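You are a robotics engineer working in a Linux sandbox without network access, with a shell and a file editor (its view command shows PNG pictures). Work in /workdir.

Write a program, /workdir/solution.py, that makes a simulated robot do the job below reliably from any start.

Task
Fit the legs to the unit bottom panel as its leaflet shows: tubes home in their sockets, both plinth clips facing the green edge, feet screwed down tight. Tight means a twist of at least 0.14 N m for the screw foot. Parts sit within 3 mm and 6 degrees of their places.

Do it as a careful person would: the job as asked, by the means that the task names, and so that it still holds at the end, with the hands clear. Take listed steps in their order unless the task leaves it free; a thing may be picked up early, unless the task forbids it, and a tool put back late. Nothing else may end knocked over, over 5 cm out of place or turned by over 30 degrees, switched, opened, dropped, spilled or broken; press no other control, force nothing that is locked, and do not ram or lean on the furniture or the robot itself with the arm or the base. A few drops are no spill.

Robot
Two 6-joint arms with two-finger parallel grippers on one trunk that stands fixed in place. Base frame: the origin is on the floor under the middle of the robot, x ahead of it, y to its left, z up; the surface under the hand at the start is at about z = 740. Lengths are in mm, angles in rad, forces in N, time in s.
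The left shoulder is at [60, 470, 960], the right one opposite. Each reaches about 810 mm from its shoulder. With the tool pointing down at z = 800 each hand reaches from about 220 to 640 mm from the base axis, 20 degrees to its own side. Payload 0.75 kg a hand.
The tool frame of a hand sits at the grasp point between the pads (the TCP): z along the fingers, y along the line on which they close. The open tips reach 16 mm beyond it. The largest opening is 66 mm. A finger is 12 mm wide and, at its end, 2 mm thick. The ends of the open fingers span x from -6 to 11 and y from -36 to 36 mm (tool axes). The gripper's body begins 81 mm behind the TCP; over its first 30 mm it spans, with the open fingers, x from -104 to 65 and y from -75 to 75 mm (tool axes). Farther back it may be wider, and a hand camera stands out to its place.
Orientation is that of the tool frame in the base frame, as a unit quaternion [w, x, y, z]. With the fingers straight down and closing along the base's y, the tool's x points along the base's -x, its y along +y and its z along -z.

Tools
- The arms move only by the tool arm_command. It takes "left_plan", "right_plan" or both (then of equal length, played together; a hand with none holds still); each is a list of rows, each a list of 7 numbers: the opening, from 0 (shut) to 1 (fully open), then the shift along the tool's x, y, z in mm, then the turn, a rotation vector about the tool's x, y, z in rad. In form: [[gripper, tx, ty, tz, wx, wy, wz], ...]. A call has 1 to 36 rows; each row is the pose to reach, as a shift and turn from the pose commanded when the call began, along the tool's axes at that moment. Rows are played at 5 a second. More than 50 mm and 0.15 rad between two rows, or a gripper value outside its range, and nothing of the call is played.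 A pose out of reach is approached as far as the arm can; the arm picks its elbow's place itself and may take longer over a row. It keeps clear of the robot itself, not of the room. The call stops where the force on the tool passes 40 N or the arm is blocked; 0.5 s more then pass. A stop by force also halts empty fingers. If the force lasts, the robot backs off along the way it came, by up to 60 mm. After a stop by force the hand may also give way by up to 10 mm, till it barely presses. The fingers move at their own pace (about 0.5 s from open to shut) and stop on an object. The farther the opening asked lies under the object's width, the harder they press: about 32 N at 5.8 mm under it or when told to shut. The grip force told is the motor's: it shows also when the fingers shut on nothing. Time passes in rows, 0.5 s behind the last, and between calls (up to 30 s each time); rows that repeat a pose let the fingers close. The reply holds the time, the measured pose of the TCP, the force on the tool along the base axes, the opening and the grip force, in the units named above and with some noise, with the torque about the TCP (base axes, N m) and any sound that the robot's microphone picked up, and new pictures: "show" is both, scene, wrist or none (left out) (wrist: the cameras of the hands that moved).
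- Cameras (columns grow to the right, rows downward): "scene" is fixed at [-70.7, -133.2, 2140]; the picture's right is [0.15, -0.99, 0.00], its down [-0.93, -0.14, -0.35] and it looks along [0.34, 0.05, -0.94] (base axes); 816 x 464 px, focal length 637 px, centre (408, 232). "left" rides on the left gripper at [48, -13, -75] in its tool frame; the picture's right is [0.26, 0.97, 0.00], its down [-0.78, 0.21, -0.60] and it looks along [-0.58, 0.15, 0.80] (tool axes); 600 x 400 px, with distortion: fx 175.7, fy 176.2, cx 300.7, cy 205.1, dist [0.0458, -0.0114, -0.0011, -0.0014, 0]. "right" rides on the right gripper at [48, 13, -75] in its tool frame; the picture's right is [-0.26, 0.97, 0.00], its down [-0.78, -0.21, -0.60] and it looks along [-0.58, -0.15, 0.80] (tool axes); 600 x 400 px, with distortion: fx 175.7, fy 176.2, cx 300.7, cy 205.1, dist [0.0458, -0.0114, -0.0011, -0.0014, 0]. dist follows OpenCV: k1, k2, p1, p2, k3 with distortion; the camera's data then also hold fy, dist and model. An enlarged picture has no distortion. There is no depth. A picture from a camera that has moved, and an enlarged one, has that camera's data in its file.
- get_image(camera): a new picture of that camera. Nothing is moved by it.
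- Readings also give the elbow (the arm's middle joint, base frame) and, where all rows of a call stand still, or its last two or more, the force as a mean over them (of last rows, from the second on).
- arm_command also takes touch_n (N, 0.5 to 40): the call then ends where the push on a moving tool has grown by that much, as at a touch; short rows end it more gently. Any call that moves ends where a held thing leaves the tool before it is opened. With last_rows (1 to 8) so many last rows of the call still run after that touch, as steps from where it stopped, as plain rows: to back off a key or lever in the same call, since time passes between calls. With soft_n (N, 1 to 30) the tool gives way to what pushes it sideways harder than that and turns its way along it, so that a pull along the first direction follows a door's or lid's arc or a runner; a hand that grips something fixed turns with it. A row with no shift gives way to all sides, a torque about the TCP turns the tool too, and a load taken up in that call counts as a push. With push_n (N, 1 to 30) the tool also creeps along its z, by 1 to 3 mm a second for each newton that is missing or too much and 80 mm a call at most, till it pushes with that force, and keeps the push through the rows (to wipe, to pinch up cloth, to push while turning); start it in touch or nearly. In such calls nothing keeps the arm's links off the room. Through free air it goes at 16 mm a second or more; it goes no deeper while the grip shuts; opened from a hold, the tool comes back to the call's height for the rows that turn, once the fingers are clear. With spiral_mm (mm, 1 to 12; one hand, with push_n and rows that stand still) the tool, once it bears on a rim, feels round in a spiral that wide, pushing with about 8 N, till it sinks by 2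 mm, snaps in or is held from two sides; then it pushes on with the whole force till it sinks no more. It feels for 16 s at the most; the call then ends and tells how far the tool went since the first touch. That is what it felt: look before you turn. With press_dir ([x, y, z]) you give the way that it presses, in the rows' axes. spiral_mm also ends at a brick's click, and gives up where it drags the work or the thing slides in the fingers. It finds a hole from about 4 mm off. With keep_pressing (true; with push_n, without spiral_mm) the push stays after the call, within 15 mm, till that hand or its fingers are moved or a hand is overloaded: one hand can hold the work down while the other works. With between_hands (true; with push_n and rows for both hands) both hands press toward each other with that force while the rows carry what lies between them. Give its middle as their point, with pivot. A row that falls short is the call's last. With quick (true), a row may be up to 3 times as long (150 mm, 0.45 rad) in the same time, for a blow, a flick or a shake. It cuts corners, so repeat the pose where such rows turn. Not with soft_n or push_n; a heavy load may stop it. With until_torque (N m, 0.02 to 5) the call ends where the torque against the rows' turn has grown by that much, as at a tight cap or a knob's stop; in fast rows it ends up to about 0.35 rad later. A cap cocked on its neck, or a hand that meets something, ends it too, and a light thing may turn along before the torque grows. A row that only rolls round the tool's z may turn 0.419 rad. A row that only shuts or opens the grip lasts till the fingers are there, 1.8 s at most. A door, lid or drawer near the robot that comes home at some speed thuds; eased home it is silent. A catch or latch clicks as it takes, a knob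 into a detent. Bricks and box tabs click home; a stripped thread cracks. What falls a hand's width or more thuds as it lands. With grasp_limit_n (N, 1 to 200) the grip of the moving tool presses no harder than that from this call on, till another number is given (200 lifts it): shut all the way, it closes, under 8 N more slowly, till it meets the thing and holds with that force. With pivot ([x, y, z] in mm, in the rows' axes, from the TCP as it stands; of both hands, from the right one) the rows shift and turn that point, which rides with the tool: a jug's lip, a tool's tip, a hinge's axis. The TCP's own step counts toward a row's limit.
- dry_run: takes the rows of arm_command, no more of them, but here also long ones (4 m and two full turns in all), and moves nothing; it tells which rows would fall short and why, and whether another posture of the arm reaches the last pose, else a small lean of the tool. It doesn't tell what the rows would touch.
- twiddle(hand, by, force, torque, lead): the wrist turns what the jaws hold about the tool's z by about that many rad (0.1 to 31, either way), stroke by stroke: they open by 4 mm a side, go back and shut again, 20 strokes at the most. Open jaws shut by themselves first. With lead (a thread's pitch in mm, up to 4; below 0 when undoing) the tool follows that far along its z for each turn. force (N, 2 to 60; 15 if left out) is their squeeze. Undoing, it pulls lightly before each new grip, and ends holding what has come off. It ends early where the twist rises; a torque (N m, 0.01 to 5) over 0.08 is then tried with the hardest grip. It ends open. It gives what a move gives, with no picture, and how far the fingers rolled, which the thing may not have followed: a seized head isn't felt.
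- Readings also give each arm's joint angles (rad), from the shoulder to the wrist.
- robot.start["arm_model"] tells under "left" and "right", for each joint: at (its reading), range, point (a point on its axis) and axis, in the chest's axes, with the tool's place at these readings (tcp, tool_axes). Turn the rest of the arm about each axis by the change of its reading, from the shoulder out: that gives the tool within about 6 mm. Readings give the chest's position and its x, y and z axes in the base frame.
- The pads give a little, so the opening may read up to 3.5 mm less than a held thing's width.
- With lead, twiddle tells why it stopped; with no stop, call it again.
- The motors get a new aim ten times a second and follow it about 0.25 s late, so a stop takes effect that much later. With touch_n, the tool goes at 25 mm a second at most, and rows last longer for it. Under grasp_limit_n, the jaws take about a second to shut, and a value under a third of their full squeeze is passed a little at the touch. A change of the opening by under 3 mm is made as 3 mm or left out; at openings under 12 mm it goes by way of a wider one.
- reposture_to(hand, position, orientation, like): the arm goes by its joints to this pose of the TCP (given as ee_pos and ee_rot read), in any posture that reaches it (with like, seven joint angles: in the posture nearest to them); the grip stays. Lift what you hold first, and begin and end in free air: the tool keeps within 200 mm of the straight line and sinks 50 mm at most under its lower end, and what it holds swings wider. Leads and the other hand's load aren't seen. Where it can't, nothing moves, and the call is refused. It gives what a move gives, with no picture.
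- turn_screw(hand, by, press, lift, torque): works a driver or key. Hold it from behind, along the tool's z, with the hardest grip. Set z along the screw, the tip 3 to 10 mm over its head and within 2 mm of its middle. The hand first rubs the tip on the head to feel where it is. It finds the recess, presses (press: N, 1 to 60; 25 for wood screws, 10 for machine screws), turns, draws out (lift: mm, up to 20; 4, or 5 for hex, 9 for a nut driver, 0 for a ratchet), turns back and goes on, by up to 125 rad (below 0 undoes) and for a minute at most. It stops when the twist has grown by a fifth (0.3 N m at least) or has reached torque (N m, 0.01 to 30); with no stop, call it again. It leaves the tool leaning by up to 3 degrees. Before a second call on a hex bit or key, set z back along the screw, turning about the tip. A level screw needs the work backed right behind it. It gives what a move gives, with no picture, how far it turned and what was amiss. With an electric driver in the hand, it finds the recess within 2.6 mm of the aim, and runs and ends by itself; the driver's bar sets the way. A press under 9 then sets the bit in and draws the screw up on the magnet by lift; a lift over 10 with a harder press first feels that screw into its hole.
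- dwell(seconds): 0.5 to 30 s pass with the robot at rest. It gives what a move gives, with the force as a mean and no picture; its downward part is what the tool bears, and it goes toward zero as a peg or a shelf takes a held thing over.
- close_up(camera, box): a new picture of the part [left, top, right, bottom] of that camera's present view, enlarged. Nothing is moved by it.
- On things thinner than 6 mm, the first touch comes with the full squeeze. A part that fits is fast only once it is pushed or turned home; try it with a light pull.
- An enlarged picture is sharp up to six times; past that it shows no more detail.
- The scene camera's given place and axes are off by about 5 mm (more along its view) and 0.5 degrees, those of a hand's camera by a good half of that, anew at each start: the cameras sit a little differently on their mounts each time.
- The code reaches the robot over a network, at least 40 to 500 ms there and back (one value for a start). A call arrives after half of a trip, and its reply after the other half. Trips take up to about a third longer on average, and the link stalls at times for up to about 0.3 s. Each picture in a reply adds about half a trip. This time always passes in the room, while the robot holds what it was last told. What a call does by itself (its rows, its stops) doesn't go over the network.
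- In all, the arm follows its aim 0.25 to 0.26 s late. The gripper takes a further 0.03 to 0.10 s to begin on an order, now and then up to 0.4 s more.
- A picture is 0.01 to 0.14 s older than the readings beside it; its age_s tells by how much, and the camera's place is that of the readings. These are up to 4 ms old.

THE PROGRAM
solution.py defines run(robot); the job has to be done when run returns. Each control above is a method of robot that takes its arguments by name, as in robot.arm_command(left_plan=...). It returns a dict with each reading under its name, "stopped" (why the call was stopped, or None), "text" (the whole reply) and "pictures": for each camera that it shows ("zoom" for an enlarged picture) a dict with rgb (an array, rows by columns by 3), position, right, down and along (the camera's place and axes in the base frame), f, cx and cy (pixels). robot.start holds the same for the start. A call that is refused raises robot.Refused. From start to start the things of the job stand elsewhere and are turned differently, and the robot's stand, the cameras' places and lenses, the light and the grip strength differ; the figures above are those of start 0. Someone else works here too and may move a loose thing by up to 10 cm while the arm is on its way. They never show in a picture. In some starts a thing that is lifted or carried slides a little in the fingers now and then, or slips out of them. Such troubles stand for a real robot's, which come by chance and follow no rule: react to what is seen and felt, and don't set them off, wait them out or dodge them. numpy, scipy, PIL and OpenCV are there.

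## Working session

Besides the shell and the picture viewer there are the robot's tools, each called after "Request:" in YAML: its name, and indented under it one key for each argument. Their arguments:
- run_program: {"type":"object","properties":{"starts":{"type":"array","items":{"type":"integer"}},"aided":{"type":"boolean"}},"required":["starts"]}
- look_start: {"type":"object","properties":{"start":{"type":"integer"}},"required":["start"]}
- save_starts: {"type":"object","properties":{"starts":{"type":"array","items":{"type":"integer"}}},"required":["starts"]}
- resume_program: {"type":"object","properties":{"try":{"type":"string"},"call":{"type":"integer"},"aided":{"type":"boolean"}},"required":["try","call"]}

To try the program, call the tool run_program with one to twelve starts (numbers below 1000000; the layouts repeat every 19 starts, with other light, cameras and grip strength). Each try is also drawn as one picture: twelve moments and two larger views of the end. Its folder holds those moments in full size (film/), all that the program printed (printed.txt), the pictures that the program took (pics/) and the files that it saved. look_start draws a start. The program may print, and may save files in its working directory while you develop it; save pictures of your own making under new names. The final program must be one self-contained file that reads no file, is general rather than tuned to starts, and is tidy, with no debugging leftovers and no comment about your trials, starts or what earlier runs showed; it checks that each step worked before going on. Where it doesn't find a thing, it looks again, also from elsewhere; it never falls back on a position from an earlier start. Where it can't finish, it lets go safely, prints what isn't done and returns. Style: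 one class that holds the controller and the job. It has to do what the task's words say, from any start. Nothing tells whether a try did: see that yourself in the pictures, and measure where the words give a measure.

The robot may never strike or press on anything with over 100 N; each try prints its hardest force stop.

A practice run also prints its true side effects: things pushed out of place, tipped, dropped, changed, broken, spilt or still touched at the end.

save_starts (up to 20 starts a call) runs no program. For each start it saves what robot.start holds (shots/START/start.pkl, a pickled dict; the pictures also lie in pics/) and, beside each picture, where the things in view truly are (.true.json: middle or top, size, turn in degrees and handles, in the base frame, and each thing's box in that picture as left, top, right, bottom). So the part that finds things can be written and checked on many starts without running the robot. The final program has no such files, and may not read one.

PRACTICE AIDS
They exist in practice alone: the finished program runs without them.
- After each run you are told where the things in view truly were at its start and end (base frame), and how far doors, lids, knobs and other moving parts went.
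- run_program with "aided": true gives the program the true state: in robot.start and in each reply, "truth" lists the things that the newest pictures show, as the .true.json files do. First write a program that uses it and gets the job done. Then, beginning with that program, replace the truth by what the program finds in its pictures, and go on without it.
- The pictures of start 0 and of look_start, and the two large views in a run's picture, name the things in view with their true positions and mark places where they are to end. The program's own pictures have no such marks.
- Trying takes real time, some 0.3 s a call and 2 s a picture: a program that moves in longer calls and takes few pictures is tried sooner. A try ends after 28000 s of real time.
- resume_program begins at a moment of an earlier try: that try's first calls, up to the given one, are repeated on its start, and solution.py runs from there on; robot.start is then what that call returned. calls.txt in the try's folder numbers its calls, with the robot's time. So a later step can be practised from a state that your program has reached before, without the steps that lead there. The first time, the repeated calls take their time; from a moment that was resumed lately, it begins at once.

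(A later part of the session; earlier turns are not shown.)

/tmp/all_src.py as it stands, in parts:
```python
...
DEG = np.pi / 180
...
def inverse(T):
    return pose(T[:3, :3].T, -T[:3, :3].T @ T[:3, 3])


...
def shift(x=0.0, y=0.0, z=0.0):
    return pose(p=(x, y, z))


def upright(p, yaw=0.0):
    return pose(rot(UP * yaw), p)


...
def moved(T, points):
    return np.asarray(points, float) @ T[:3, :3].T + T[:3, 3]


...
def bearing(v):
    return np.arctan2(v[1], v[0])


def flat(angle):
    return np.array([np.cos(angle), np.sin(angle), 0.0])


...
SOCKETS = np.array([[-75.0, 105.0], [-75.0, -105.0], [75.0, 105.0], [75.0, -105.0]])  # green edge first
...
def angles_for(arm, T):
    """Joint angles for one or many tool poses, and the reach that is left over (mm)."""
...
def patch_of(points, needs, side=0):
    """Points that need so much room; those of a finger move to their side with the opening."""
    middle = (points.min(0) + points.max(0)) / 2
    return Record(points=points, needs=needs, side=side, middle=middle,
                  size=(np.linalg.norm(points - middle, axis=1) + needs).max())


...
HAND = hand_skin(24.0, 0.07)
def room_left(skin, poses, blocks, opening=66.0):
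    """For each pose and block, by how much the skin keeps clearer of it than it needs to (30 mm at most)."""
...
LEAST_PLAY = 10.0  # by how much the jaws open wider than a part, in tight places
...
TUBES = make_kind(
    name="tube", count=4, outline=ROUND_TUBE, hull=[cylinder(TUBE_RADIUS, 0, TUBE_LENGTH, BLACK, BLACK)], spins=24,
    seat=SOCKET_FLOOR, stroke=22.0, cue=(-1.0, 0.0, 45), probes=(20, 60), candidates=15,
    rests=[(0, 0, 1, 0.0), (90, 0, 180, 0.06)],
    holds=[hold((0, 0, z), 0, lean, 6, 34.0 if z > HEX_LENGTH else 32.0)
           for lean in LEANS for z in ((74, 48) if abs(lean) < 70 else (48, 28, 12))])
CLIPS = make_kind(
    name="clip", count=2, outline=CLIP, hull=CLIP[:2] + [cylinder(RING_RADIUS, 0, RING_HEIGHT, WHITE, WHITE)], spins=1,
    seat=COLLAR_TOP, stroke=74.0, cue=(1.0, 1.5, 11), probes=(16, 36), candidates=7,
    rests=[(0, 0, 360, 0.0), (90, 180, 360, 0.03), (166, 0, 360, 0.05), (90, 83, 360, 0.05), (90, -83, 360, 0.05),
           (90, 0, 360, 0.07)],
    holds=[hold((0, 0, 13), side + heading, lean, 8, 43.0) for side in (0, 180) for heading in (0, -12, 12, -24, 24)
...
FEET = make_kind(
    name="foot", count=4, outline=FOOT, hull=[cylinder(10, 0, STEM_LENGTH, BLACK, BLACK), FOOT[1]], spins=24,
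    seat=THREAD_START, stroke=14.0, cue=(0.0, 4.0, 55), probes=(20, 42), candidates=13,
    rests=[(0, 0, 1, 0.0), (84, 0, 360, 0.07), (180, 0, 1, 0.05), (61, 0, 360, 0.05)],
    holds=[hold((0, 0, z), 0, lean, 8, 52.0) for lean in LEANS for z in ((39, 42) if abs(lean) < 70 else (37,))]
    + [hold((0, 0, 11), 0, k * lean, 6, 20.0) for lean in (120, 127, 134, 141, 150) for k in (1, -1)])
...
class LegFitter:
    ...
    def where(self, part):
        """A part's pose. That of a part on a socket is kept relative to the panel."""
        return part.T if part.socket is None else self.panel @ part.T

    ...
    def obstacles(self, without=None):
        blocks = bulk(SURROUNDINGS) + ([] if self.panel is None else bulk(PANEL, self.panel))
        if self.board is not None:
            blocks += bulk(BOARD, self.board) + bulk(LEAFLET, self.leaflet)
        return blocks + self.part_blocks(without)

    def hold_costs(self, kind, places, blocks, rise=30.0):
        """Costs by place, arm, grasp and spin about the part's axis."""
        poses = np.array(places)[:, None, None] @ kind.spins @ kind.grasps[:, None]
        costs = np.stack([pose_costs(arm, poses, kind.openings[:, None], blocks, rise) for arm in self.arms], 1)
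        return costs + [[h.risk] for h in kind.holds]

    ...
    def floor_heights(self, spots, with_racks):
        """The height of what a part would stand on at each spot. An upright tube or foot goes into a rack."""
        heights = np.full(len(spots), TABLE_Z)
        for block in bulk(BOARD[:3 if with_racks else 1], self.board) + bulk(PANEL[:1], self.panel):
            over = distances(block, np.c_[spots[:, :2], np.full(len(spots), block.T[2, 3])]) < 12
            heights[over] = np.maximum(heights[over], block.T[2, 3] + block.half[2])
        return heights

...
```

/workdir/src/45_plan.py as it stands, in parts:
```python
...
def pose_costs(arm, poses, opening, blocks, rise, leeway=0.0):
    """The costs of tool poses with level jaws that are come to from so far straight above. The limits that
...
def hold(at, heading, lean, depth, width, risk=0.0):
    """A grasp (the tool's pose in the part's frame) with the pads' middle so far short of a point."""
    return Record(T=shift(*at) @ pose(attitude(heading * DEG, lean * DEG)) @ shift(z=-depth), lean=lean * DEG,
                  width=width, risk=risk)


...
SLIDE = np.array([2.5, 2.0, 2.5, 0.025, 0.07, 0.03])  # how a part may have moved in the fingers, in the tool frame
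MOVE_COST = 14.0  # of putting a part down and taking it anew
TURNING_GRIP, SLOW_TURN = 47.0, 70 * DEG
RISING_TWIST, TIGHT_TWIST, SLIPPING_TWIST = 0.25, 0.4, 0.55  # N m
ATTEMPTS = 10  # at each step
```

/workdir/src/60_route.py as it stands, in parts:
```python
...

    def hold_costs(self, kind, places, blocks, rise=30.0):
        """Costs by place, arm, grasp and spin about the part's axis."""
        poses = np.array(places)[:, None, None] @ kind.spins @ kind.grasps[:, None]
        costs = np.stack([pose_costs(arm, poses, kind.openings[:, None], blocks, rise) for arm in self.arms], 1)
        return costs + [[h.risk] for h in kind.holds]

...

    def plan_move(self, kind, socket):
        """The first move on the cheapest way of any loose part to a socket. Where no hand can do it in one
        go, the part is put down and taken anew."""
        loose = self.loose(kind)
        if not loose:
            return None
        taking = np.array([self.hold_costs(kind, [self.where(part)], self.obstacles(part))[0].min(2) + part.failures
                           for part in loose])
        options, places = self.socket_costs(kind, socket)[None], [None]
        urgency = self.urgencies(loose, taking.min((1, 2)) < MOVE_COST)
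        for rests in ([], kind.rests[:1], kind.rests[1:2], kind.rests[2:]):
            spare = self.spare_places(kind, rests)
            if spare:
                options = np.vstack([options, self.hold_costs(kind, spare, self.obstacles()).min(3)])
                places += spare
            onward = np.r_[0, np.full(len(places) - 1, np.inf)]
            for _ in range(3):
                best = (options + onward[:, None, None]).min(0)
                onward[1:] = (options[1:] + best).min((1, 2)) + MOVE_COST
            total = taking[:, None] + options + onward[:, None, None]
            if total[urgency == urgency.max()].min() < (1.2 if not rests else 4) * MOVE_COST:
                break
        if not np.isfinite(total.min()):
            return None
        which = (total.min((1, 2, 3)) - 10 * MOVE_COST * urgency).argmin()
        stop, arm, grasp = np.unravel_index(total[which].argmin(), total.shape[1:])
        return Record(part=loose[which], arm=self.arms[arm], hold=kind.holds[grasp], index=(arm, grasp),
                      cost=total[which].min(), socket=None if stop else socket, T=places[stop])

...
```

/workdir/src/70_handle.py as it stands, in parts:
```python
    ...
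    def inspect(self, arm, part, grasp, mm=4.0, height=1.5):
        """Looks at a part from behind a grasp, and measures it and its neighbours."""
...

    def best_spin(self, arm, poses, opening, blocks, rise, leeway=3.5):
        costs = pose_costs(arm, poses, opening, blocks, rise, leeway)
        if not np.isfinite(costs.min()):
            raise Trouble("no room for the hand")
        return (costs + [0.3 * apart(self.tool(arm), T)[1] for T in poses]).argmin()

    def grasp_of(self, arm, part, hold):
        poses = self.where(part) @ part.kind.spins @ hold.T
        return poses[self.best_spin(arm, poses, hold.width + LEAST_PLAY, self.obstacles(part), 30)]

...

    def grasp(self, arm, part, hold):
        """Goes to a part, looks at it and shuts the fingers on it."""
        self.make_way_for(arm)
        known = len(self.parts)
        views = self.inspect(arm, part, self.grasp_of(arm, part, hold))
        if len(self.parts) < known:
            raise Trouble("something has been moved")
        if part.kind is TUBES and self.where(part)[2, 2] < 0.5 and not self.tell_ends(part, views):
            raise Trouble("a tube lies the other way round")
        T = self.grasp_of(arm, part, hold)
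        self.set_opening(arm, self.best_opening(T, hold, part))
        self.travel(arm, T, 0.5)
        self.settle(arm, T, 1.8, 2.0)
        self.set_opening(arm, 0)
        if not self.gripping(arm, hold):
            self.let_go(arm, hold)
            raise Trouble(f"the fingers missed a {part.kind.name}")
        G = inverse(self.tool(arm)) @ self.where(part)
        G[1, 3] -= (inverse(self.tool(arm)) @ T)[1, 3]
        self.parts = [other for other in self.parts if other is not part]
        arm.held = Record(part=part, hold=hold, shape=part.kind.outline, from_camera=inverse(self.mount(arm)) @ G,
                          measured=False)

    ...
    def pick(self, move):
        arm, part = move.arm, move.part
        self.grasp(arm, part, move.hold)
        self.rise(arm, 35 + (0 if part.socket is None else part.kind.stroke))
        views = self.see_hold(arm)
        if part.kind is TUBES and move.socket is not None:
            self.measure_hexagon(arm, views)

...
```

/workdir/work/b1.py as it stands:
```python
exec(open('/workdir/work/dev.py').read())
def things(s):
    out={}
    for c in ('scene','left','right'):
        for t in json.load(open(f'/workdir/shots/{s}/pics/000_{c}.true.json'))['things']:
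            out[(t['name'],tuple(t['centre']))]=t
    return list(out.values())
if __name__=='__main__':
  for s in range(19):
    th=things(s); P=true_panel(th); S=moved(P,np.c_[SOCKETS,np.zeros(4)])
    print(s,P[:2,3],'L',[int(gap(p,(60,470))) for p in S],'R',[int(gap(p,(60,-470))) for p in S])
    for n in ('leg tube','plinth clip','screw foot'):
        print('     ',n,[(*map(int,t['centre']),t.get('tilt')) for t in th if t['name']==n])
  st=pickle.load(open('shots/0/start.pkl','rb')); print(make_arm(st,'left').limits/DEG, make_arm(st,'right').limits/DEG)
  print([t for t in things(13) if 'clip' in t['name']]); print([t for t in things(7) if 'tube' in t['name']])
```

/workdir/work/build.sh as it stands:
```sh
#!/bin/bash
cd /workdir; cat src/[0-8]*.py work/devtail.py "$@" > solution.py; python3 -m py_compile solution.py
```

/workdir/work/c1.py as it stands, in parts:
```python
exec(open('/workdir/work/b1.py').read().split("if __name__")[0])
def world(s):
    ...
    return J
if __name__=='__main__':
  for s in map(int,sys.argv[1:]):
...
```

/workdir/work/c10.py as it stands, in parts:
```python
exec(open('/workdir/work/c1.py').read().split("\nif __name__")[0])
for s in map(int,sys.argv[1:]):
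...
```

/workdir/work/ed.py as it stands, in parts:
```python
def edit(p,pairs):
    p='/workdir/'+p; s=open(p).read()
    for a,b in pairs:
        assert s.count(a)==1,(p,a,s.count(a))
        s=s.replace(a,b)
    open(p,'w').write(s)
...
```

```bash
cd /workdir && nproc && cat work/par.sh && cat > work/c13.py <<'EOF'
exec(open('/workdir/work/c1.py').read().split("if __name__")[0])
def cases(s,n=24):
    rng=np.random.default_rng(s); J=world(s)
    for p in J.parts:
        T0=p.T.copy(); lying_=T0[2,2]<.5
        if p.kind is TUBES and not lying_ and T0[2,3]>752: continue
        if p.kind is FEET and T0[2,3]>752: continue
        for k in range(n):
            T=shift(*(rng.uniform(50,100)*flat(rng.uniform(0,7))))@T0
            c=moved(T,p.kind.middle)
            if lying_ or p.kind is CLIPS:
                R=upright([*c[:2],0],rng.uniform(-.5,.5)); T=R@shift(-c[0],-c[1])@T
            pts=moved(T,p.kind.corners); fl=J.floor_heights(pts,False)
            if np.ptp(fl)>0 or fl[0]>760: continue
            T=shift(z=fl[0]-pts[:,2].min())@T; p.T=T
            higher=[b for b in J.obstacles(p) if b.T[2,3]+b.half[2]>fl[0]+3]
            if room_left([patch_of(p.kind.corners,10.0)],T[None],higher).min()>0: yield J,p
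        p.T=T0
if __name__=='__main__':
  for s in map(int,sys.argv[1:]):
    n={};bad=[]
    for J,p in cases(s):
        key=p.kind.name+('L' if p.T[2,2]<.5 else ''); n[key]=n.get(key,0)+1
        keep=J.parts; J.parts=[x for x in J.parts if x.kind is not p.kind or x is p]
        ok=J.hold_costs(p.kind,[p.T],J.obstacles(p)).min()<np.inf
        J.parts=keep
        if not ok: c=moved(p.T,p.kind.middle); bad.append((key,round(c[0]),round(c[1]),round(bearing(p.T[:3,2 if p.T[2,2]<.5 else 0])/DEG)))
    print(s,n,len(bad),bad[:5],flush=True)
EOF
time (seq 0 18 | xargs -P 4 -n 5 python3 work/c13.py | sort -n)
```

```text
2
#!/bin/bash
# par.sh script args...: runs the script on two halves of the args
s=$1; shift; n=$#; h=$(( (n+1)/2 )); a=("$@")
(OMP_NUM_THREADS=1 OPENBLAS_NUM_THREADS=1 python3 $s "${a[@]:0:h}" > /tmp/o1 2>&1 & OMP_NUM_THREADS=1 OPENBLAS_NUM_THREADS=1 python3 $s "${a[@]:h}" > /tmp/o2 2>&1; wait); cat /tmp/o1 /tmp/o2Traceback (most recent call last):
Traceback (most recent call last):
  File "/workdir/work/c13.py", line 1, in <module>
    exec(open('/workdir/work/c1.py').read().split("if __name__")[0])
    ~~~~^^^^^^^^^^^^^^^^^^^^^^^^^^^^^^^^^^^^^^^^^^^^^^^^^^^^^^^^^^^^
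  File "<string>", line 1
    exec(open('/workdir/work/b1.py').read().split("
                                                  ^
SyntaxError: unterminated string literal (detected at line 1)
  File "/workdir/work/c13.py", line 1, in <module>
    exec(open('/workdir/work/c1.py').read().split("if __name__")[0])
    ~~~~^^^^^^^^^^^^^^^^^^^^^^^^^^^^^^^^^^^^^^^^^^^^^^^^^^^^^^^^^^^^
  File "<string>", line 1
    exec(open('/workdir/work/b1.py').read().split("
                                                  ^
SyntaxError: unterminated string literal (detected at line 1)
Traceback (most recent call last):
Traceback (most recent call last):
  File "/workdir/work/c13.py", line 1, in <module>
    exec(open('/workdir/work/c1.py').read().split("if __name__")[0])
    ~~~~^^^^^^^^^^^^^^^^^^^^^^^^^^^^^^^^^^^^^^^^^^^^^^^^^^^^^^^^^^^^
  File "<string>", line 1
    exec(open('/workdir/work/b1.py').read().split("
                                                  ^
SyntaxError: unterminated string literal (detected at line 1)
  File "/workdir/work/c13.py", line 1, in <module>
    exec(open('/workdir/work/c1.py').read().split("if __name__")[0])
    ~~~~^^^^^^^^^^^^^^^^^^^^^^^^^^^^^^^^^^^^^^^^^^^^^^^^^^^^^^^^^^^^
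  File "<string>", line 1
    exec(open('/workdir/work/b1.py').read().split("
                                                  ^
SyntaxError: unterminated string literal (detected at line 1)

real	0m0.097s
user	0m0.163s
sys	0m0.023s
```

```bash
cd /workdir && sed -i '1s/.*/exec(open("\/workdir\/work\/c1.py").read().rsplit("\\nif __name__",1)[0])/' work/c13.py && time work/par.sh work/c13.py $(seq 0 18)
```

```text
0 {'tube': 19, 'clip': 1, 'foot': 12} 0 []
1 {'tube': 22, 'tubeL': 11, 'clip': 7, 'foot': 20} 2 [('tubeL', 672, 416, 7), ('tubeL', 659, 417, 6)]
2 {'tube': 20, 'clip': 15, 'foot': 19} 0 []
3 {'tube': 31, 'clip': 11, 'foot': 15} 0 []
4 {'tube': 21, 'clip': 6, 'foot': 6} 0 []
5 {'tube': 8, 'tubeL': 13, 'clip': 4, 'foot': 17} 3 [('tubeL', 653, 318, 3), ('tubeL', 656, 299, -5), ('tubeL', 638, 284, 19)]
6 {'tube': 33, 'clip': 8, 'foot': 20} 0 []
7 {'tube': 19, 'tubeL': 14, 'clip': 16, 'foot': 6} 2 [('tubeL', 788, 295, -8), ('tubeL', 801, 339, 23)]
8 {'tube': 16, 'tubeL': 19, 'foot': 14} 0 []
9 {'tube': 11, 'tubeL': 15, 'clip': 11, 'foot': 12} 4 [('tubeL', 795, 267, -12), ('tubeL', 765, 296, 21), ('tubeL', 793, 243, -3), ('tubeL', 741, 242, 27)]
10 {'tube': 21, 'clip': 9, 'foot': 15} 0 []
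11 {'tube': 39, 'clip': 8, 'foot': 13} 0 []
12 {'tube': 16, 'tubeL': 16, 'clip': 13, 'foot': 24} 8 [('tubeL', 701, 228, -2), ('tubeL', 703, 209, 2), ('tubeL', 673, 169, 10), ('tubeL', 671, 242, 11), ('tubeL', 686, 236, 19)]
13 {'tube': 23, 'clipL': 12, 'clip': 2, 'foot': 8} 1 [('clip', 254, 452, -103)]
14 {'tube': 22, 'clip': 2, 'foot': 19} 1 [('clip', 244, 376, -142)]
15 {'tube': 11, 'clip': 9, 'foot': 24} 0 []
16 {'tube': 22, 'clip': 3, 'foot': 22} 0 []
17 {'tube': 26, 'clip': 12, 'foot': 7} 0 []
18 {'tube': 26, 'clip': 16, 'foot': 14} 0 []
real	0m12.585s
user	0m22.994s
sys	0m0.300s
```

```bash
cd /workdir && grep -n "LEAFLET\|SURROUNDINGS\|^BOARD" -A3 src/20_shapes.py | head -50; cat > work/c14.py <<'EOF'
exec(open("/workdir/work/c13.py").read().rsplit("\nif __name__",1)[0])
def detail(J,p):
    kind=p.kind; best=[]
    for arm in J.arms:
      for h in kind.holds:
        ps=J.where(p)@kind.spins@h.T; ps=ps[(ps[:,2,2]<-0.37)&(np.abs(ps[:,2,1])<0.3)]
        if not len(ps): continue
        room=room_left(HAND,ps,J.obstacles(p),h.width+LEAST_PLAY)
        for T,r in zip(ps,room):
            q,reach=angles_for(arm,np.array([T,shift(z=30)@T])); sp=np.minimum(q-arm.limits[:,0],arm.limits[:,1]-q)/DEG
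            ex=dict(reach=15-reach.min(),spare=2*(6-sp.min()),bend=16-q[:,4].min()/DEG,q4=np.abs(q[:,3]).max()/DEG-125,room=-2.5-r.min())
            best.append((max(ex.values()),'%s%d z%d blk%d '%(arm.name[0],round(h.lean/DEG),moved(h.T,[0,0,6])[2],r.argmin())+' '.join('%s%.0f'%(k,v) for k,v in ex.items() if v>0)))
    return [b[1] for b in sorted(best)[:2]]
if __name__=='__main__':
  for s in map(int,sys.argv[1:]):
    for J,p in cases(s):
        keep=J.parts; J.parts=[x for x in J.parts if x.kind is not p.kind or x is p]
        if not J.hold_costs(p.kind,[p.T],J.obstacles(p)).min()<np.inf:
            c=moved(p.T,p.kind.middle); print(s,p.kind.name,c.round(),moved(inverse(J.leaflet),c).round(),detail(J,p))
        J.parts=keep
EOF
work/par.sh work/c14.py 1 5 7 9 12 13 14
```

```text
107:BOARD = [prism(rectangle(-150, 150, -420, 420), -9, 0, WOOD, WOOD),
108-         prism(rectangle(-48, 105, 190, 334), 0, 16, WOOD, WOOD),
109-         prism(rectangle(-91, 70, -345, -195), 0, 28, WOOD, WOOD)]
110:LEAFLET_LEAN = 28.7 * DEG
111:LEAFLET = [prism(rectangle(-1, 1, -208, 208), 0, 302, WHITE, WHITE)]
112-# The table, and the robot's own stand and shoulders with the margin that its arms keep.
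113:SURROUNDINGS = [prism(rectangle(-500, 1500, -1500, 1500), 0, TABLE_Z, TABLE, TABLE),
114-                prism(rectangle(-500, 180, -600, 600), 0, 840, BLACK, BLACK),
115-                *(cylinder(115, 0, 1020, BLACK, BLACK, middle=(60, y)) for y in (-470, 470))]
116-
1 tube [672. 416. 757.] [ 77. 238.  61.] ['l120 z12 blk16 bend0 room4', 'l105 z12 blk16 room4']
1 tube [659. 417. 757.] [ 65. 239.  55.] ['l-120 z12 blk16 bend1 room2', 'l120 z12 blk16 bend1 room2']
5 tube [653. 318. 757.] [ 95. 259.  72.] ['l90 z12 blk16 room2', 'l-130 z12 blk16 room2']
5 tube [656. 299. 757.] [ 97. 241.  73.] ['l120 z12 blk16 room2', 'l140 z28 blk16 bend2 q44 room4']
5 tube [638. 284. 757.] [ 80. 226.  63.] ['l130 z12 blk16 room4', 'l120 z12 blk16 room4']
7 tube [788. 295. 757.] [ 38. 305.  40.] ['l140 z12 blk0 bend4', 'l140 z12 blk0 spare4 room5']
7 tube [801. 339. 757.] [ 44. 350.  44.] ['l140 z12 blk0 spare12 room5', 'l-140 z12 blk0 spare12 room13']
9 tube [795. 267. 757.] [ 94. 333.  71.] ['l140 z12 blk0 spare7 bend2', 'l140 z12 blk0 spare7 bend1 room5']
9 tube [765. 296. 757.] [ 68. 362.  56.] ['l130 z12 blk0 spare1', 'l140 z12 blk0 room5']
9 tube [793. 243. 757.] [ 92. 309.  70.] ['l140 z12 blk0 spare9 bend3 room5', 'l-140 z12 blk0 spare9 bend3 room13']
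9 tube [741. 242. 757.] [ 47. 308.  45.] ['l130 z12 blk0 spare7', 'l140 z12 blk13 spare9 room8']
12 tube [701. 228. 757.] [ 91. 229.  69.] ['l-120 z12 blk16 room2', 'l120 z12 blk16 room2']
12 tube [703. 209. 757.] [ 92. 211.  70.] ['l130 z12 blk16 bend1 room5', 'l140 z12 blk0 bend2 room5']
12 tube [673. 169. 757.] [ 65. 172.  55.] ['l130 z12 blk16 room3', 'l130 z12 blk16 room4']
12 tube [671. 242. 757.] [ 66. 245.  56.] ['l130 z12 blk16 bend0 room3', 'l-105 z12 blk16 room3']
12 tube [686. 236. 757.] [ 79. 238.  63.] ['l-120 z12 blk16 room3', 'l120 z12 blk16 room3']
12 tube [687. 211. 757.] [ 78. 213.  62.] ['l140 z12 blk16 room4', 'l120 z12 blk16 room4']
12 tube [680. 226. 757.] [ 73. 228.  59.] ['l140 z12 blk16 room3', 'l-105 z12 blk16 spare0 room3']
12 tube [678. 234. 757.] [ 71. 237.  58.] ['l130 z12 blk16 room3', 'l-120 z12 blk16 room3']
13 clip [254. 452. 765.] [-300.  420. -136.] ['l45 z17 blk17 room2', 'l10 z14 blk3 room3']
14 clip [244. 376. 765.] [-295.  195. -133.] ['l50 z30 blk17 spare4 room5', 'l-10 z14 blk20 room5']
```

```bash
cd /workdir && cat work/ed.py work/x11.py work/sum.sh && cat src/75_screw.py && cat work/devtail.py
```

```text
def edit(p,pairs):
    p='/workdir/'+p; s=open(p).read()
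    for a,b in pairs:
        assert s.count(a)==1,(p,a,s.count(a))
        s=s.replace(a,b)
    open(p,'w').write(s)
def swap(p,a,b,new):
    """replace from marker a up to marker b (None: the end)"""
    p='/workdir/'+p; s=open(p).read(); i=s.index(a); j=len(s) if b is None else s.index(b,i+1)
    open(p,'w').write(s[:i]+new+s[j:])

_T[1]=7
def experiment(rb):
    J=LegFitter(rb); rb.job=J
    left=J.steps_left
    J.steps_left=lambda:[s for s in left() if s[0] is TUBES]
    J.do_job()
#!/bin/bash
# sum.sh 022: one line per start + troubles
cd /workdir/runs; for r in $(ls -d $1_* | sort -V); do f=$r/log.txt
echo "$r $(grep END $f | cut -d' ' -f3,7,9) miss:$(grep -c 'lower False' $f) search:$(grep -c SEARCH $f) thread:$(grep thread $f | awk '{printf "%s/%s ",$2,$4}') clip:$(grep 'seated clip' $f | awk '{printf "%s ",$NF}')"
grep "TROUBLE\|Error" $f | cut -c1-110 | sed 's/^ */   /' | head -7; done

    # ------------------------------------------------------------ screwing

    def turning_window(self, foot):
        """The arm and the grasps, clockwise round a foot, that make the quickest stroke. Where an upright hand
        does not reach, a leaning one swings round the foot."""
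        blocks, options = self.obstacles(foot), []
        for lean in range(0, 60, 5):
            grasps = np.array([hold((0, 0, 37), -heading, lean, 5, 2 * FOOT_RADIUS).T for heading in range(0, 720, 5)])
            poses = self.panel @ shift(*foot.T[:2, 3], THREAD_END) @ grasps
            for arm in self.arms:
                good = pose_costs(arm, poses, FULL_OPENING, blocks, 25) < 18
                good[1:] &= np.abs(np.diff(angles_for(arm, poses)[0], axis=0)).max(1) < 0.3
                for run in np.split(np.arange(len(good)), np.flatnonzero(~good)):
                    if len(run) > 5:
                        seconds = 3 / ((len(run) - 2) * 5 * DEG) + (3.0 + lean / 40 if lean else 1.0)
                        options.append((seconds, arm, grasps[run[1:]]))
        if not options:
            raise Trouble("no hand can turn the foot")
        return min(options, key=lambda option: option[0])[1:]

    def swing(self, arm, foot, grasp, angle, sink=0.0, stride=0.4, **options):
        """Turns the hand clockwise about a foot's axis, from a grasp on, by so much a row at most.
        Tells whether nothing stopped it. The first row is a pure turn, as it sets the axis of a stop on torque."""
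        if grasp[2, 2] < -0.999:
            return self.play(arm, [arm.sent @ upright([0, 0, 0], a) for a in spaced(0, angle, stride)[1:]], **options)
        axis = self.panel @ shift(*foot.T[:3, 3])
        leg = [self.motor_angles(arm, axis @ upright([0, 0, -sink * share], -angle * share) @ grasp)
               for share in np.linspace(0, 1, 13)]
        onset = axis @ upright([0, 0, 0], -np.sign(angle) * 1.5 * DEG) @ inverse(axis) @ arm.sent
        rows = self.commands(arm, self.paced(arm, np.array(leg), min(1.0, stride / 0.135)))
        return self.play(arm, [onset] * bool(options) + rows, **options)

    def screw(self, arm, foot, grasps, most):
        """Turns a foot on, stroke by stroke, by about that angle at most, and tells whether it came up tight.
        A quick stroke that is stopped springs back and undoes a little, so slow ones with the hardest grip follow."""
        window, turned, slow_until = (len(grasps) - 1) * 5 * DEG, 0.0, 0.0
        self.set_opening(arm, FULL_OPENING)
        self.travel(arm, self.panel @ shift(*foot.T[:3, 3]) @ grasps[0], 0.5)
        while turned < max(most, slow_until):
            slow = turned < slow_until
            angle = min(window, SLOW_TURN) if slow else window
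            sink = min(angle * PITCH / (2 * np.pi), foot.T[2, 3] - THREAD_END)
            self.settle(arm, self.panel @ shift(*foot.T[:3, 3]) @ grasps[0], 1.5, 1.5)
            self.set_opening(arm, 0 if slow else TURNING_GRIP)
            if not self.gripping(arm, FEET.holds[0]):
                raise Trouble("the fingers missed the foot")
            before = bearing(self.tool(arm)[:3, 1])
            free = self.swing(arm, foot, grasps[0], angle, sink, 3 * DEG if slow else 0.4,
                              until_torque=TIGHT_TWIST if slow else RISING_TWIST)
            twist = self.reply[arm.name + "_wrist_torque"][2]
            twisted = twist > SLIPPING_TWIST or (not free and "torque" in self.reply["stopped"])
            if not free:
                angle = (before - bearing(self.tool(arm)[:3, 1]) + 0.2) % (2 * np.pi) - 0.2
                slow_until = turned + angle + SLOW_TURN
            turned += max(angle, 5 * DEG)
            foot.T[2, 3] = max(THREAD_END, foot.T[2, 3] - angle * PITCH / (2 * np.pi))
            self.set_opening(arm, FULL_OPENING)
            if slow and (twisted or not free):
                return twisted
            if not self.swing(arm, foot, upright([0, 0, 0], -angle) @ grasps[0], -angle):
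                raise Trouble("stopped between two strokes: " + self.reply["stopped"])
        return False

    def tighten(self, socket):
        """Screws a foot down. It counts as tight when the twist has stopped it and it is seen at the thread's end."""
        foot, times_tight = self.part_on(socket, FEET), 0
        arm, grasps = self.turning_window(foot)
        self.make_way_for(arm)
        for attempt in range(5):
            self.inspect(arm, foot, self.panel @ shift(*foot.T[:3, 3]) @ grasps[len(grasps) // 2 * (attempt == 0)])
            left = foot.T[2, 3] - THREAD_END
            if times_tight and left < 0.5 + 1.5 * times_tight:
                foot.tight = True
                return
            tight = self.screw(arm, foot, grasps, (max(left, 0) / PITCH + 0.9) * 2 * np.pi)
            times_tight = times_tight + 1 if tight else 0
            self.doubt_panel(3.0, 0.02)
        raise Trouble("the foot does not come up tight")


import pickle, time, traceback, os, io
np.set_printoptions(precision=1,suppress=True,linewidth=200)
_LOG=open('log.txt','w')
_D=[0]
def log(*a):
    print(' '*_D[0]+' '.join(str(x) for x in a),file=_LOG); _LOG.flush()
class _P(pickle.Pickler):
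    def persistent_id(s,o):
        for n,k in (('TUBES',TUBES),('CLIPS',CLIPS),('FEET',FEET)):
            if o is k: return n
class _U(pickle.Unpickler):
    def persistent_load(s,n): return globals()[n]
def _dumps(o):
    b=io.BytesIO(); _P(b).dump(o); return b.getvalue()
def _state(J): return {k:v for k,v in J.__dict__.items() if k!='robot' and k!='reply' and not callable(v)}
class Rec:
    def __init__(s, robot):
        s.r = robot; s.start = robot.start; s.Refused = robot.Refused; s.file=open('log.pkl','wb'); pickle.dump(('start', {}, robot.start, None, 0),s.file); s.job=None; s.truth=robot.start.get('truth'); s.n=0; s.t=0; s.np=0
    def __getattr__(s, n):
        f = getattr(s.r, n)
        def g(**k):
            snap=s.job and n in ('get_image','close_up') and _dumps(_state(s.job))
            s.n+=1
            try: r = f(**k)
            except s.Refused as e: log('TROUBLE REFUSED #%d'%s.n,n,str(e)[:150]); raise
            pickle.dump((n, k, r, snap, s.n),s.file); s.t=r.get('time_s',s.t); s.np+=bool(snap)
            if r.get('truth') and n!='close_up': s.truth=r['truth']
            if r.get('stopped'): log('#%d STOPPED'%s.n,r['stopped'][:230])
            for key in r:
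                if 'sound' in key or 'heard' in key: log('#%d'%s.n,key,r[key])
            return r
        return g
    def save(s):
        s.file.close()
    def mark(s,name=None,**extra):
        open('mark_%s.pkl'%(name or s.n),'wb').write(_dumps((s.n,_state(s.job),extra))); log('MARK',s.n,'t=%d'%s.t)
    def restore(s,path):
        s.n,d,extra=_U(open(path,'rb')).load(); J=LegFitter.__new__(LegFitter); J.__dict__.update(d); J.robot=s; J.reply=s.start; s.job=J; return J,extra
def true_panel(things):
    t=[t for t in things if t['name']=='unit bottom panel'][0]
    return upright([*t['centre'][:2],PANEL_Z],(t['yaw']+90)*DEG)
_NAMES=dict(tube='leg tube',clip='plinth clip',foot='screw foot')
def _truth(J,kind,T):
    """believed minus true middle (panel-relative), and the truth"""
    th=J.robot.truth
    if not th: return ''
    try: J._tp=true_panel(th)[:3,3]
    except IndexError: pass
    c=moved(T,kind.middle)-(J.panel[:3,3]-getattr(J,'_tp',J.panel[:3,3]))
    ts=[t for t in th if t['name']==_NAMES[kind.name]]
    if not ts: return 'no truth'
    t=min(ts,key=lambda t:np.linalg.norm(t['centre']-c)); s='err%s tilt %d/%s'%(c-t['centre'],np.arccos(min(1,T[2,2]))/DEG,t['tilt'])
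    if T[2,2]>.9 and kind is not FEET: s+=' yawerr %.1f'%(wrap(bearing(T[:3,0])/DEG-t['yaw']-90,60 if kind is TUBES else 360))
    return s
def _wrap(name,before=None,after=None,indent=False):
    f=getattr(LegFitter,name,None)
    if f is None: return
    def g(J,*a,**k):
        c=before(J,*a,**k) if before else None
        _D[0]+=indent
        try: r=f(J,*a,**k)
        finally: _D[0]-=indent
        if after: after(J,r,c,*a,**k)
        return r
    setattr(LegFitter,name,g)
_last=[None]
_locate=locate
def locate(*a,**k):
    r=_locate(*a,**k); _last[0]=r; r.d=twist_of(inverse(a[2])@r.T)*[1,1,1,57,57,57]; return r
def _f(): r=_last[0]; return '%.2f %.2f/%d %s'%(r.share,r.presence,r.seen,r.d)
def _miss(J,arm,T,pt=(0,0,0)): return np.r_[moved(J.tool(arm),pt)-moved(T,pt),apart(J.tool(arm),T)[1]/DEG]
def _acc(J,r,c,ms,least):
    for p in J.parts[c:]: log('found',p.kind.name,'%.2f'%[m.score for m in ms if getattr(m,'T',None) is p.T][0],moved(p.T,p.kind.middle),'up %.1f'%p.T[2,2],_truth(J,p.kind,p.T))
_wrap('accept',lambda J,*a:len(J.parts),_acc)
_wrap('look_at',lambda J,s:log('look_at #%d'%J.robot.n,s))
_wrap('swing',lambda J,a,*x,**k:a.q[5],lambda J,r,c,a,f,g,angle,*x,**k:k and log('#%d stroke %d of %d'%(J.robot.n,(a.q[5]-c)/DEG,angle/DEG),r,'F',np.array(J.reply[a.name+'_force']),'M',np.array(J.reply[a.name+'_wrist_torque'])*100,'t',J.robot.t))
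_wrap('turning_window',None,lambda J,r,c,f:log('window',r[0].name,'lean %d'%(np.arccos(-r[1][0][2,2]-1e-12)/DEG),5*len(r[1])))
_wrap('bring',lambda J,kind,s:log('BRING',kind.name,s),indent=True)
_wrap('plan_move',lambda J,*a:J.robot.mark(),lambda J,m,c,*a:log('plan',m and (m.arm.name,'lean %d w %d'%(m.hold.lean/DEG,m.hold.width),'cost %.1f'%m.cost,moved(J.where(m.part),m.part.kind.middle),'->',m.socket,None if m.T is None else moved(m.T,m.part.kind.middle))))
def _thread(J,s):
    th=J.robot.truth
    if not th: return None
    at=moved(J.panel,[*SOCKETS[s],0]); g=lambda n:[t for t in th if t['name']==n and gap(t['centre'],at)<16]
    return g('screw foot')[0]['yaw']-g('leg tube')[0]['yaw'] if g('screw foot') and g('leg tube') else None
_TH={}
def _t0(J,s): J.robot.mark(); log('TIGHTEN',s); _TH.setdefault(s,_thread(J,s))
_wrap('tighten',_t0,lambda J,r,c,s:log('thread',None if _TH[s] is None or _thread(J,s) is None else wrap(_thread(J,s)-_TH[s],360),'left %.1f'%(J.part_on(s,FEET).T[2,3]-THREAD_END)),indent=True)
_wrap('search',lambda J:any(J.missing(k) for k in KINDS) and log('SEARCH',[J.missing(k) for k in KINDS]),indent=True)
_wrap('recover',lambda J:log('RECOVER'),indent=True)
_wrap('tell_ends',None,lambda J,r,*a:log('ends',r))
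def _hold(J,r,c,a,v):
    T=v[0].T@a.held.from_camera; f=fit(v,a.held.shape,T,np.full(6,1e-3),J.scenery(a.held.part),(3,),1.5) if 0 else _last[0]
    log('hold %.2f/%d'%(f.share,f.seen),twist_of(inverse(c)@a.held.from_camera)*[1,1,1,57,57,57],_truth(J,a.held.part.kind,T))
_wrap('measure_hold',lambda J,a,v:a.held.from_camera,_hold)
_T=[0,16]
_RB=[None]
def _t5(t,m):
    log('TROUBLE #%d'%_RB[0].n,str(m)[:150]); _T[0]+=1
    if _T[0]>_T[1]: raise RuntimeError('too many troubles')
Trouble.__init__=_t5
_wrap('look_on',lambda J,k,s:log('LOOK_ON',k.name,s),indent=True)
_wrap('put_on',lambda J,*a:log('put_on #%d'%J.robot.n),indent=True)
_wrap('put_down',lambda J,*a:log('put_down #%d'%J.robot.n),indent=True)
_wrap('seated',None,lambda J,r,c,p:log('seated',p.kind.name,r,p.T[:3,3]-[*SOCKETS[p.socket],p.kind.seat],'yaw %.1f'%(bearing(p.T[:3,0])/DEG)))
_wrap('run_up',lambda J,*a:J.robot.n,lambda J,r,c,a,T,pt:log('run_up',J.robot.n-c,_miss(J,a,T,pt)))
_wrap('sight_panel',None,lambda J,r,c,v:log('#%d panel'%J.robot.n,v[0].sighted,_f()))
_wrap('refit',None,lambda J,r,c,p,v,*a:log('refit' if len(v)>1 else ' other',p.kind.name,_f(),_truth(J,p.kind,J.where(p))))
_wrap('measure_hexagon',None,lambda J,r,c,a,v:log('hex',_truth(J,TUBES,J.tool(a)@J.in_hand(a))))
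_wrap('settle',lambda J,a,T,*x,**k:(J.robot.n,_miss(J,a,T,k.get('point',(0,0,0)))),lambda J,r,c,a,T,*x,**k:log('settle',c[1],'->',J.robot.n-c[0],_miss(J,a,T,k.get('point',(0,0,0)))))
_wrap('lower',None,lambda J,r,c,a:log('#%d lower'%J.robot.n,r,a.held.part.kind.name,'depth %.1f'%J.depth(a),'F',np.array(J.reply[a.name+'_force'])))
_wrap('set_opening',lambda J,a,o:J.robot.n,lambda J,r,c,a,o:J.robot.n>c and log('opening',o,a.opening,J.reply[a.name+'_finger_force']))
def run(robot):
    rb=_RB[0]=Rec(robot); t0=time.process_time()
    try: experiment(rb)
    except Exception: log(traceback.format_exc()); print(traceback.format_exc()[-200:])
    finally:
        rb.save(); log('END calls',rb.n,'pics',rb.np,'t',rb.t,'cpu %d'%(time.process_time()-t0))
        if rb.job: rb.mark('end')
def experiment(rb):
    J=LegFitter(rb); rb.job=J; J.do_job()
```

```bash
cd /workdir && cat > /tmp/e.py <<'EOF'
exec(open('/workdir/work/ed.py').read())
edit('src/60_route.py',[
("def hold_costs(self, kind, places, blocks, rise=30.0):","def hold_costs(self, kind, places, blocks, rise=30.0, leeway=0.0):"),
("""        costs = np.stack([pose_costs(arm, poses, kind.openings[:, None], blocks, rise) for arm in self.arms], 1)
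        return costs + [[h.risk] for h in kind.holds]""",
"""        costs = [pose_costs(arm, poses, kind.openings[:, None], blocks, rise, leeway) for arm in self.arms]
        return np.stack(costs, 1) + [[h.risk] for h in kind.holds]"""),
("def plan_move(self, kind, socket):","def plan_move(self, kind, socket, leeway=0.0):"),
("""        go, the part is put down and taken anew.\"\"\"""","""        go, the part is put down and taken anew. Where there is no way at all, the part is taken with a leeway.\"\"\""""),
("""        taking = np.array([self.hold_costs(kind, [self.where(part)], self.obstacles(part))[0].min(2) + part.failures
                           for part in loose])""",
"""        taking = np.array([self.hold_costs(kind, [self.where(part)], self.obstacles(part), leeway=leeway)[0].min(2)
                           + part.failures for part in loose])"""),
("""            return None
        which =""","""            return None if leeway else self.plan_move(kind, socket, LAST_LEEWAY)
        which ="""),
("cost=total[which].min(), socket=None if stop else socket, T=places[stop])","cost=total[which].min(), socket=None if stop else socket, T=places[stop], leeway=leeway)"),
])
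edit('src/45_plan.py',[("MOVE_COST = 14.0  # of putting a part down and taking it anew\n","MOVE_COST = 14.0  # of putting a part down and taking it anew\nLEEWAY, LAST_LEEWAY = 3.5, 9.0  # see pose_costs: in carrying out a plan, and for a part that is hard to get at\n")])
edit('src/70_handle.py',[
("rise, leeway=3.5):","rise, leeway=LEEWAY):"),
("def grasp_of(self, arm, part, hold):","def grasp_of(self, arm, part, hold, leeway=0.0):"),
("self.obstacles(part), 30)]","self.obstacles(part), 30, LEEWAY + leeway)]"),
("def grasp(self, arm, part, hold):","def grasp(self, arm, part, hold, leeway):"),
("self.inspect(arm, part, self.grasp_of(arm, part, hold))","self.inspect(arm, part, self.grasp_of(arm, part, hold, leeway))"),
("        T = self.grasp_of(arm, part, hold)\n","        T = self.grasp_of(arm, part, hold, leeway)\n"),
("self.grasp(arm, part, move.hold)","self.grasp(arm, part, move.hold, move.leeway)"),
])
EOF
python3 /tmp/e.py && grep -n "\.grasp(" src/*.py work/x*.py | head; grep -n "\.cost" src/*.py
cat > work/c15.py <<'EOF'
exec(open("/workdir/work/c13.py").read().rsplit("\nif __name__",1)[0])
if __name__=='__main__':
  for s in map(int,sys.argv[1:]):
    for J,p in cases(s):
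        keep=J.parts; J.parts=[x for x in J.parts if x.kind is not p.kind or x is p]
        if not J.hold_costs(p.kind,[p.T],J.obstacles(p)).min()<np.inf:
            c=moved(p.T,p.kind.middle)
            if p.kind is CLIPS:
                for k in range(4): J.parts.append(Record(kind=TUBES,T=shift(*SOCKETS[k],TUBES.seat),socket=k,done=True))
            m=J.plan_move(p.kind,1); t=''
            if m:
                T=J.grasp_of(m.arm,p,m.hold,m.leeway); q,r=angles_for(m.arm,T); room=room_left(HAND,T[None],J.obstacles(p),m.hold.width+10)[0]
                t='%d z%d cost %d q2 %d q5 %d reach %d room %.1f/%d'%(m.hold.lean/DEG,moved(m.hold.T,[0,0,6])[2],m.cost,q[1]/DEG,q[4]/DEG,r,room.min(),room.argmin())
            print(s,p.kind.name,c.round()[:2],t)
        J.parts=keep
EOF
work/par.sh work/c15.py 1 5 7 9 12 13 14
```

```text
src/70_handle.py:127:        self.grasp(arm, part, move.hold, move.leeway)
1 tube [672. 416.] 90 z12 cost 109 q2 59 q5 68 reach 35 room -7.0/16
1 tube [659. 417.] 105 z12 cost 99 q2 46 q5 39 reach 100 room -5.0/16
5 tube [653. 318.] 90 z12 cost 87 q2 57 q5 65 reach 42 room -4.8/16
5 tube [656. 299.] 119 z12 cost 109 q2 44 q5 17 reach 129 room -4.3/16
5 tube [638. 284.] 90 z12 cost 121 q2 61 q5 72 reach 27 room -8.3/16
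7 tube [788. 295.] 140 z12 cost 100 q2 63 q5 11 reach 45 room 1.9/0
7 tube [801. 339.] 
9 tube [795. 267.] 140 z12 cost 143 q2 67 q5 14 reach 31 room 1.9/0
9 tube [765. 296.] 130 z12 cost 84 q2 64 q5 29 reach 35 room -1.8/0
9 tube [793. 243.] 
9 tube [741. 242.] 130 z12 cost 174 q2 67 q5 40 reach 24 room -1.8/0
12 tube [701. 228.] 119 z12 cost 108 q2 55 q5 26 reach 66 room -5.0/16
12 tube [703. 209.] 130 z12 cost 119 q2 58 q5 30 reach 59 room -7.3/16
12 tube [673. 169.] 130 z12 cost 107 q2 61 q5 41 reach 46 room -6.1/16
12 tube [671. 242.] 130 z28 cost 105 q2 55 q5 33 reach 74 room -6.2/16
12 tube [686. 236.] 119 z12 cost 118 q2 54 q5 29 reach 70 room -5.9/16
12 tube [687. 211.] 119 z12 cost 104 q2 57 q5 38 reach 52 room -6.5/16
12 tube [680. 226.] -119 z28 cost 102 q2 57 q5 35 reach 53 room -6.3/16
12 tube [678. 234.] -119 z12 cost 105 q2 56 q5 41 reach 57 room -6.6/16
13 clip [254. 452.] 0 z15 cost 75 q2 6 q5 19 reach 411 room -5.7/3
14 clip [244. 376.] 40 z31 cost 143 q2 29 q5 71 reach 245 room -8.3/20
```

```bash
cd /workdir && work/build.sh work/x11.py
```

```text
(no output)
```

Request:
run_program:
  starts: [58,64]
  aided: true

```text
start 58: the program ran to its end; ended at 226 s after 132 calls; force stops 0; side effects: none; picture: runs/033_start58/film.png
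truly, at the start (base frame, mm): unit bottom panel middle [404.0, 145.0, 773.0], turned -90.0 degrees; leg tube middle [305.0, 421.0, 797.0], turned -87.0 degrees; leg tube middle [521.0, 530.0, 797.0], turned -126.0 degrees; leg tube middle [250.0, 385.0, 797.0], turned -99.0 degrees; leg tube middle [608.0, 464.0, 757.0], turned -88.0 degrees; plinth clip middle [348.0, 544.0, 765.0], turned -74.0 degrees; plinth clip middle [425.0, 515.0, 765.0], turned -69.0 degrees; screw foot middle [293.0, -246.0, 771.0], turned 113.0 degrees; screw foot middle [441.0, -249.0, 771.0], turned -174.0 degrees; screw foot middle [261.0, -77.0, 771.0], turned 11.0 degrees; screw foot middle [525.0, -118.0, 771.0], turned -78.0 degrees; unit legs kit board middle [395.0, 145.0, 758.0], turned -90.0 degrees; unit legs leaflet middle [664.0, 178.0, 873.0], turned -92.0 degrees
truly, at the end (base frame, mm): unit bottom panel middle [404.0, 145.0, 773.0], turned -90.0 degrees; leg tube middle [480.0, 250.0, 823.0], turned -90.0 degrees; leg tube middle [330.0, 40.0, 823.0], turned -150.0 degrees; leg tube middle [330.0, 250.0, 823.0], turned -91.0 degrees; leg tube middle [480.0, 40.0, 823.0], turned -90.0 degrees; plinth clip middle [348.0, 544.0, 765.0], turned -74.0 degrees; plinth clip middle [425.0, 515.0, 765.0], turned -69.0 degrees; screw foot middle [293.0, -246.0, 771.0], turned 113.0 degrees; screw foot middle [441.0, -249.0, 771.0], turned -174.0 degrees; screw foot middle [261.0, -77.0, 771.0], turned 11.0 degrees; screw foot middle [525.0, -118.0, 771.0], turned -78.0 degrees; wax tin middle [480.0, 785.0, 749.0], turned -90.0 degrees
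truly, parts that move: brown mailer right lid wing turns from 90 (shut) to 0 (open) degrees: 0 at the start, 0 to 0 on the way, 0 at the end

start 64: the program ran to its end; ended at 542 s after 239 calls; force stops 0; side effects: none; picture: runs/033_start64/film.png
truly, at the start (base frame, mm): unit bottom panel middle [492.0, 32.0, 773.0], turned -91.0 degrees; leg tube middle [544.0, 429.0, 797.0], turned 92.0 degrees; leg tube middle [714.0, 309.0, 757.0], turned 91.0 degrees; leg tube middle [714.0, 364.0, 757.0], turned 79.0 degrees; leg tube middle [563.0, 255.0, 797.0], turned -91.0 degrees; plinth clip middle [375.0, 437.0, 765.0], turned 37.0 degrees; plinth clip middle [356.0, 272.0, 765.0], turned 31.0 degrees; screw foot middle [611.0, -252.0, 771.0], turned -45.0 degrees; screw foot middle [385.0, -324.0, 772.0], turned -33.0 degrees; screw foot middle [517.0, -194.0, 773.0], turned -91.0 degrees; screw foot middle [536.0, -334.0, 771.0], turned -102.0 degrees; unit legs kit board middle [483.0, 32.0, 758.0], turned -91.0 degrees
truly, at the end (base frame, mm): unit bottom panel middle [492.0, 32.0, 773.0], turned -91.0 degrees; leg tube middle [420.0, 139.0, 823.0], turned 88.0 degrees; leg tube middle [415.0, -71.0, 823.0], turned 28.0 degrees; leg tube middle [565.0, -75.0, 823.0], turned -152.0 degrees; leg tube middle [570.0, 135.0, 823.0], turned -92.0 degrees; plinth clip middle [375.0, 437.0, 765.0], turned 37.0 degrees; plinth clip middle [356.0, 272.0, 765.0], turned 31.0 degrees; screw foot middle [611.0, -252.0, 771.0], turned -45.0 degrees; screw foot middle [385.0, -324.0, 772.0], turned -33.0 degrees; screw foot middle [517.0, -194.0, 773.0], turned -91.0 degrees; screw foot middle [536.0, -334.0, 771.0], turned -102.0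 degrees; brown mailer right inner wall middle [453.0, 759.0, 741.0], turned to 0.0 degrees (shut 90.0, open 0.0); brown mailer right wall top middle [453.0, 792.0, 741.0], turned to 0.0 degrees (shut 90.0, open 0.0); wax tin middle [580.0, 685.0, 749.0], turned -90.0 degrees
truly, parts that move: brown mailer right inner wall turns from 90 (shut) to 0 (open) degrees: 0 at the start, 0 to 0 on the way, 0 at the end; brown mailer right wall top turns from 90 (shut) to 0 (open) degrees: 0 at the start, 0 to 0 on the way, 0 at the end; brown mailer right front ear turns from 90 (shut) to 0 (open) degrees: -0 at the start, -0 to -0 on the way, -0 at the end; brown mailer right back ear turns from 90 (shut) to 0 (open) degrees: 0 at the start, 0 to 0 on the way, 0 at the end
```

```bash
cd /workdir && work/sum.sh 033 && grep -h "plan\|TROUBLE\|found tube\|SEARCH" runs/033_start64/log.txt | cut -c1-140 && grep -h "plan\|TROUBLE" runs/033_start58/log.txt | cut -c1-140
```

```text
033_start58 132 226.1 55 miss:0 search:0 thread: clip:
033_start64 239 541.6 154 miss:0 search:2 thread: clip:
   TROUBLE #66 a tube lies the other way round
   TROUBLE #100 stopped on the way: stopped in row 5 (right hand): the held thing left the tool; the commanded 
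   TROUBLE #117 a tube lies the other way round
found tube 0.87 [567.8 260.8 795.9] up 1.0 err[-2.5  1.4 -1.1] tilt 0/0 yawerr 1.0
found tube 0.85 [545.8 434.8 797.1] up 1.0 err[-5.6  1.4  0.1] tilt 0/0 yawerr -2.0
found tube 0.78 [719.5 317.1 755.3] up -0.0 err[-1.9  3.7 -1.7] tilt 90/90
found tube 0.76 [719.3 371.3 755.7] up -0.0 err[-2.   2.9 -1.3] tilt 90/90
 SEARCH [0, 1, 0]
 plan ('left', 'lean -59 w 34', 'cost 40.1', array([719.3, 371.3, 755.7]), '->', None, array([407.3,   2.3, 815. ]))
 TROUBLE #66 a tube lies the other way round
 plan ('left', 'lean 105 w 32', 'cost 47.3', array([720.5, 368.4, 755.1]), '->', None, array([407.6,  36.7, 784. ]))
 plan ('right', 'lean 40 w 34', 'cost 22.3', array([410.3,  35.7, 783. ]), '->', 3, None)
  TROUBLE #100 stopped on the way: stopped in row 5 (right hand): the held thing left the tool; the commanded pose is now the measured one
 SEARCH [1, 0, 0]
  found tube 0.63 [387.4  26.8 783. ] up -0.0 err[-0.8 -2.1 -1. ] tilt 91/90
 plan ('left', 'lean 50 w 34', 'cost 37.4', array([387.4,  26.8, 783. ]), '->', None, array([452.7,   1.5, 815. ]))
 TROUBLE #117 a tube lies the other way round
 plan ('right', 'lean 40 w 34', 'cost 12.6', array([385.5,  25.3, 781. ]), '->', 3, None)
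 plan ('left', 'lean 119 w 34', 'cost 43.0', array([719.2, 314.9, 757.2]), '->', None, array([408.2,  36.8, 784. ]))
 plan ('right', 'lean 50 w 34', 'cost 13.9', array([408.1,  35.5, 784. ]), '->', 1, None)
 plan ('left', 'lean 20 w 34', 'cost 5.0', array([566.7, 259. , 795.7]), '->', 2, None)
 plan ('left', 'lean 20 w 34', 'cost 4.1', array([545.8, 434.9, 795.9]), '->', 0, None)
 plan ('left', 'lean 105 w 34', 'cost 40.3', array([605.3, 461.2, 756.2]), '->', None, array([400.4, 177.1, 784. ]))
 plan ('left', 'lean 40 w 34', 'cost 15.3', array([399.2, 176.6, 784.7]), '->', 3, None)
 plan ('left', 'lean 20 w 34', 'cost 4.1', array([518.5, 527.8, 796.4]), '->', 1, None)
 plan ('left', 'lean 20 w 34', 'cost 4.7', array([300.9, 418.3, 796.1]), '->', 2, None)
 plan ('left', 'lean 20 w 34', 'cost 5.3', array([245.9, 382.5, 796.2]), '->', 0, None)
```

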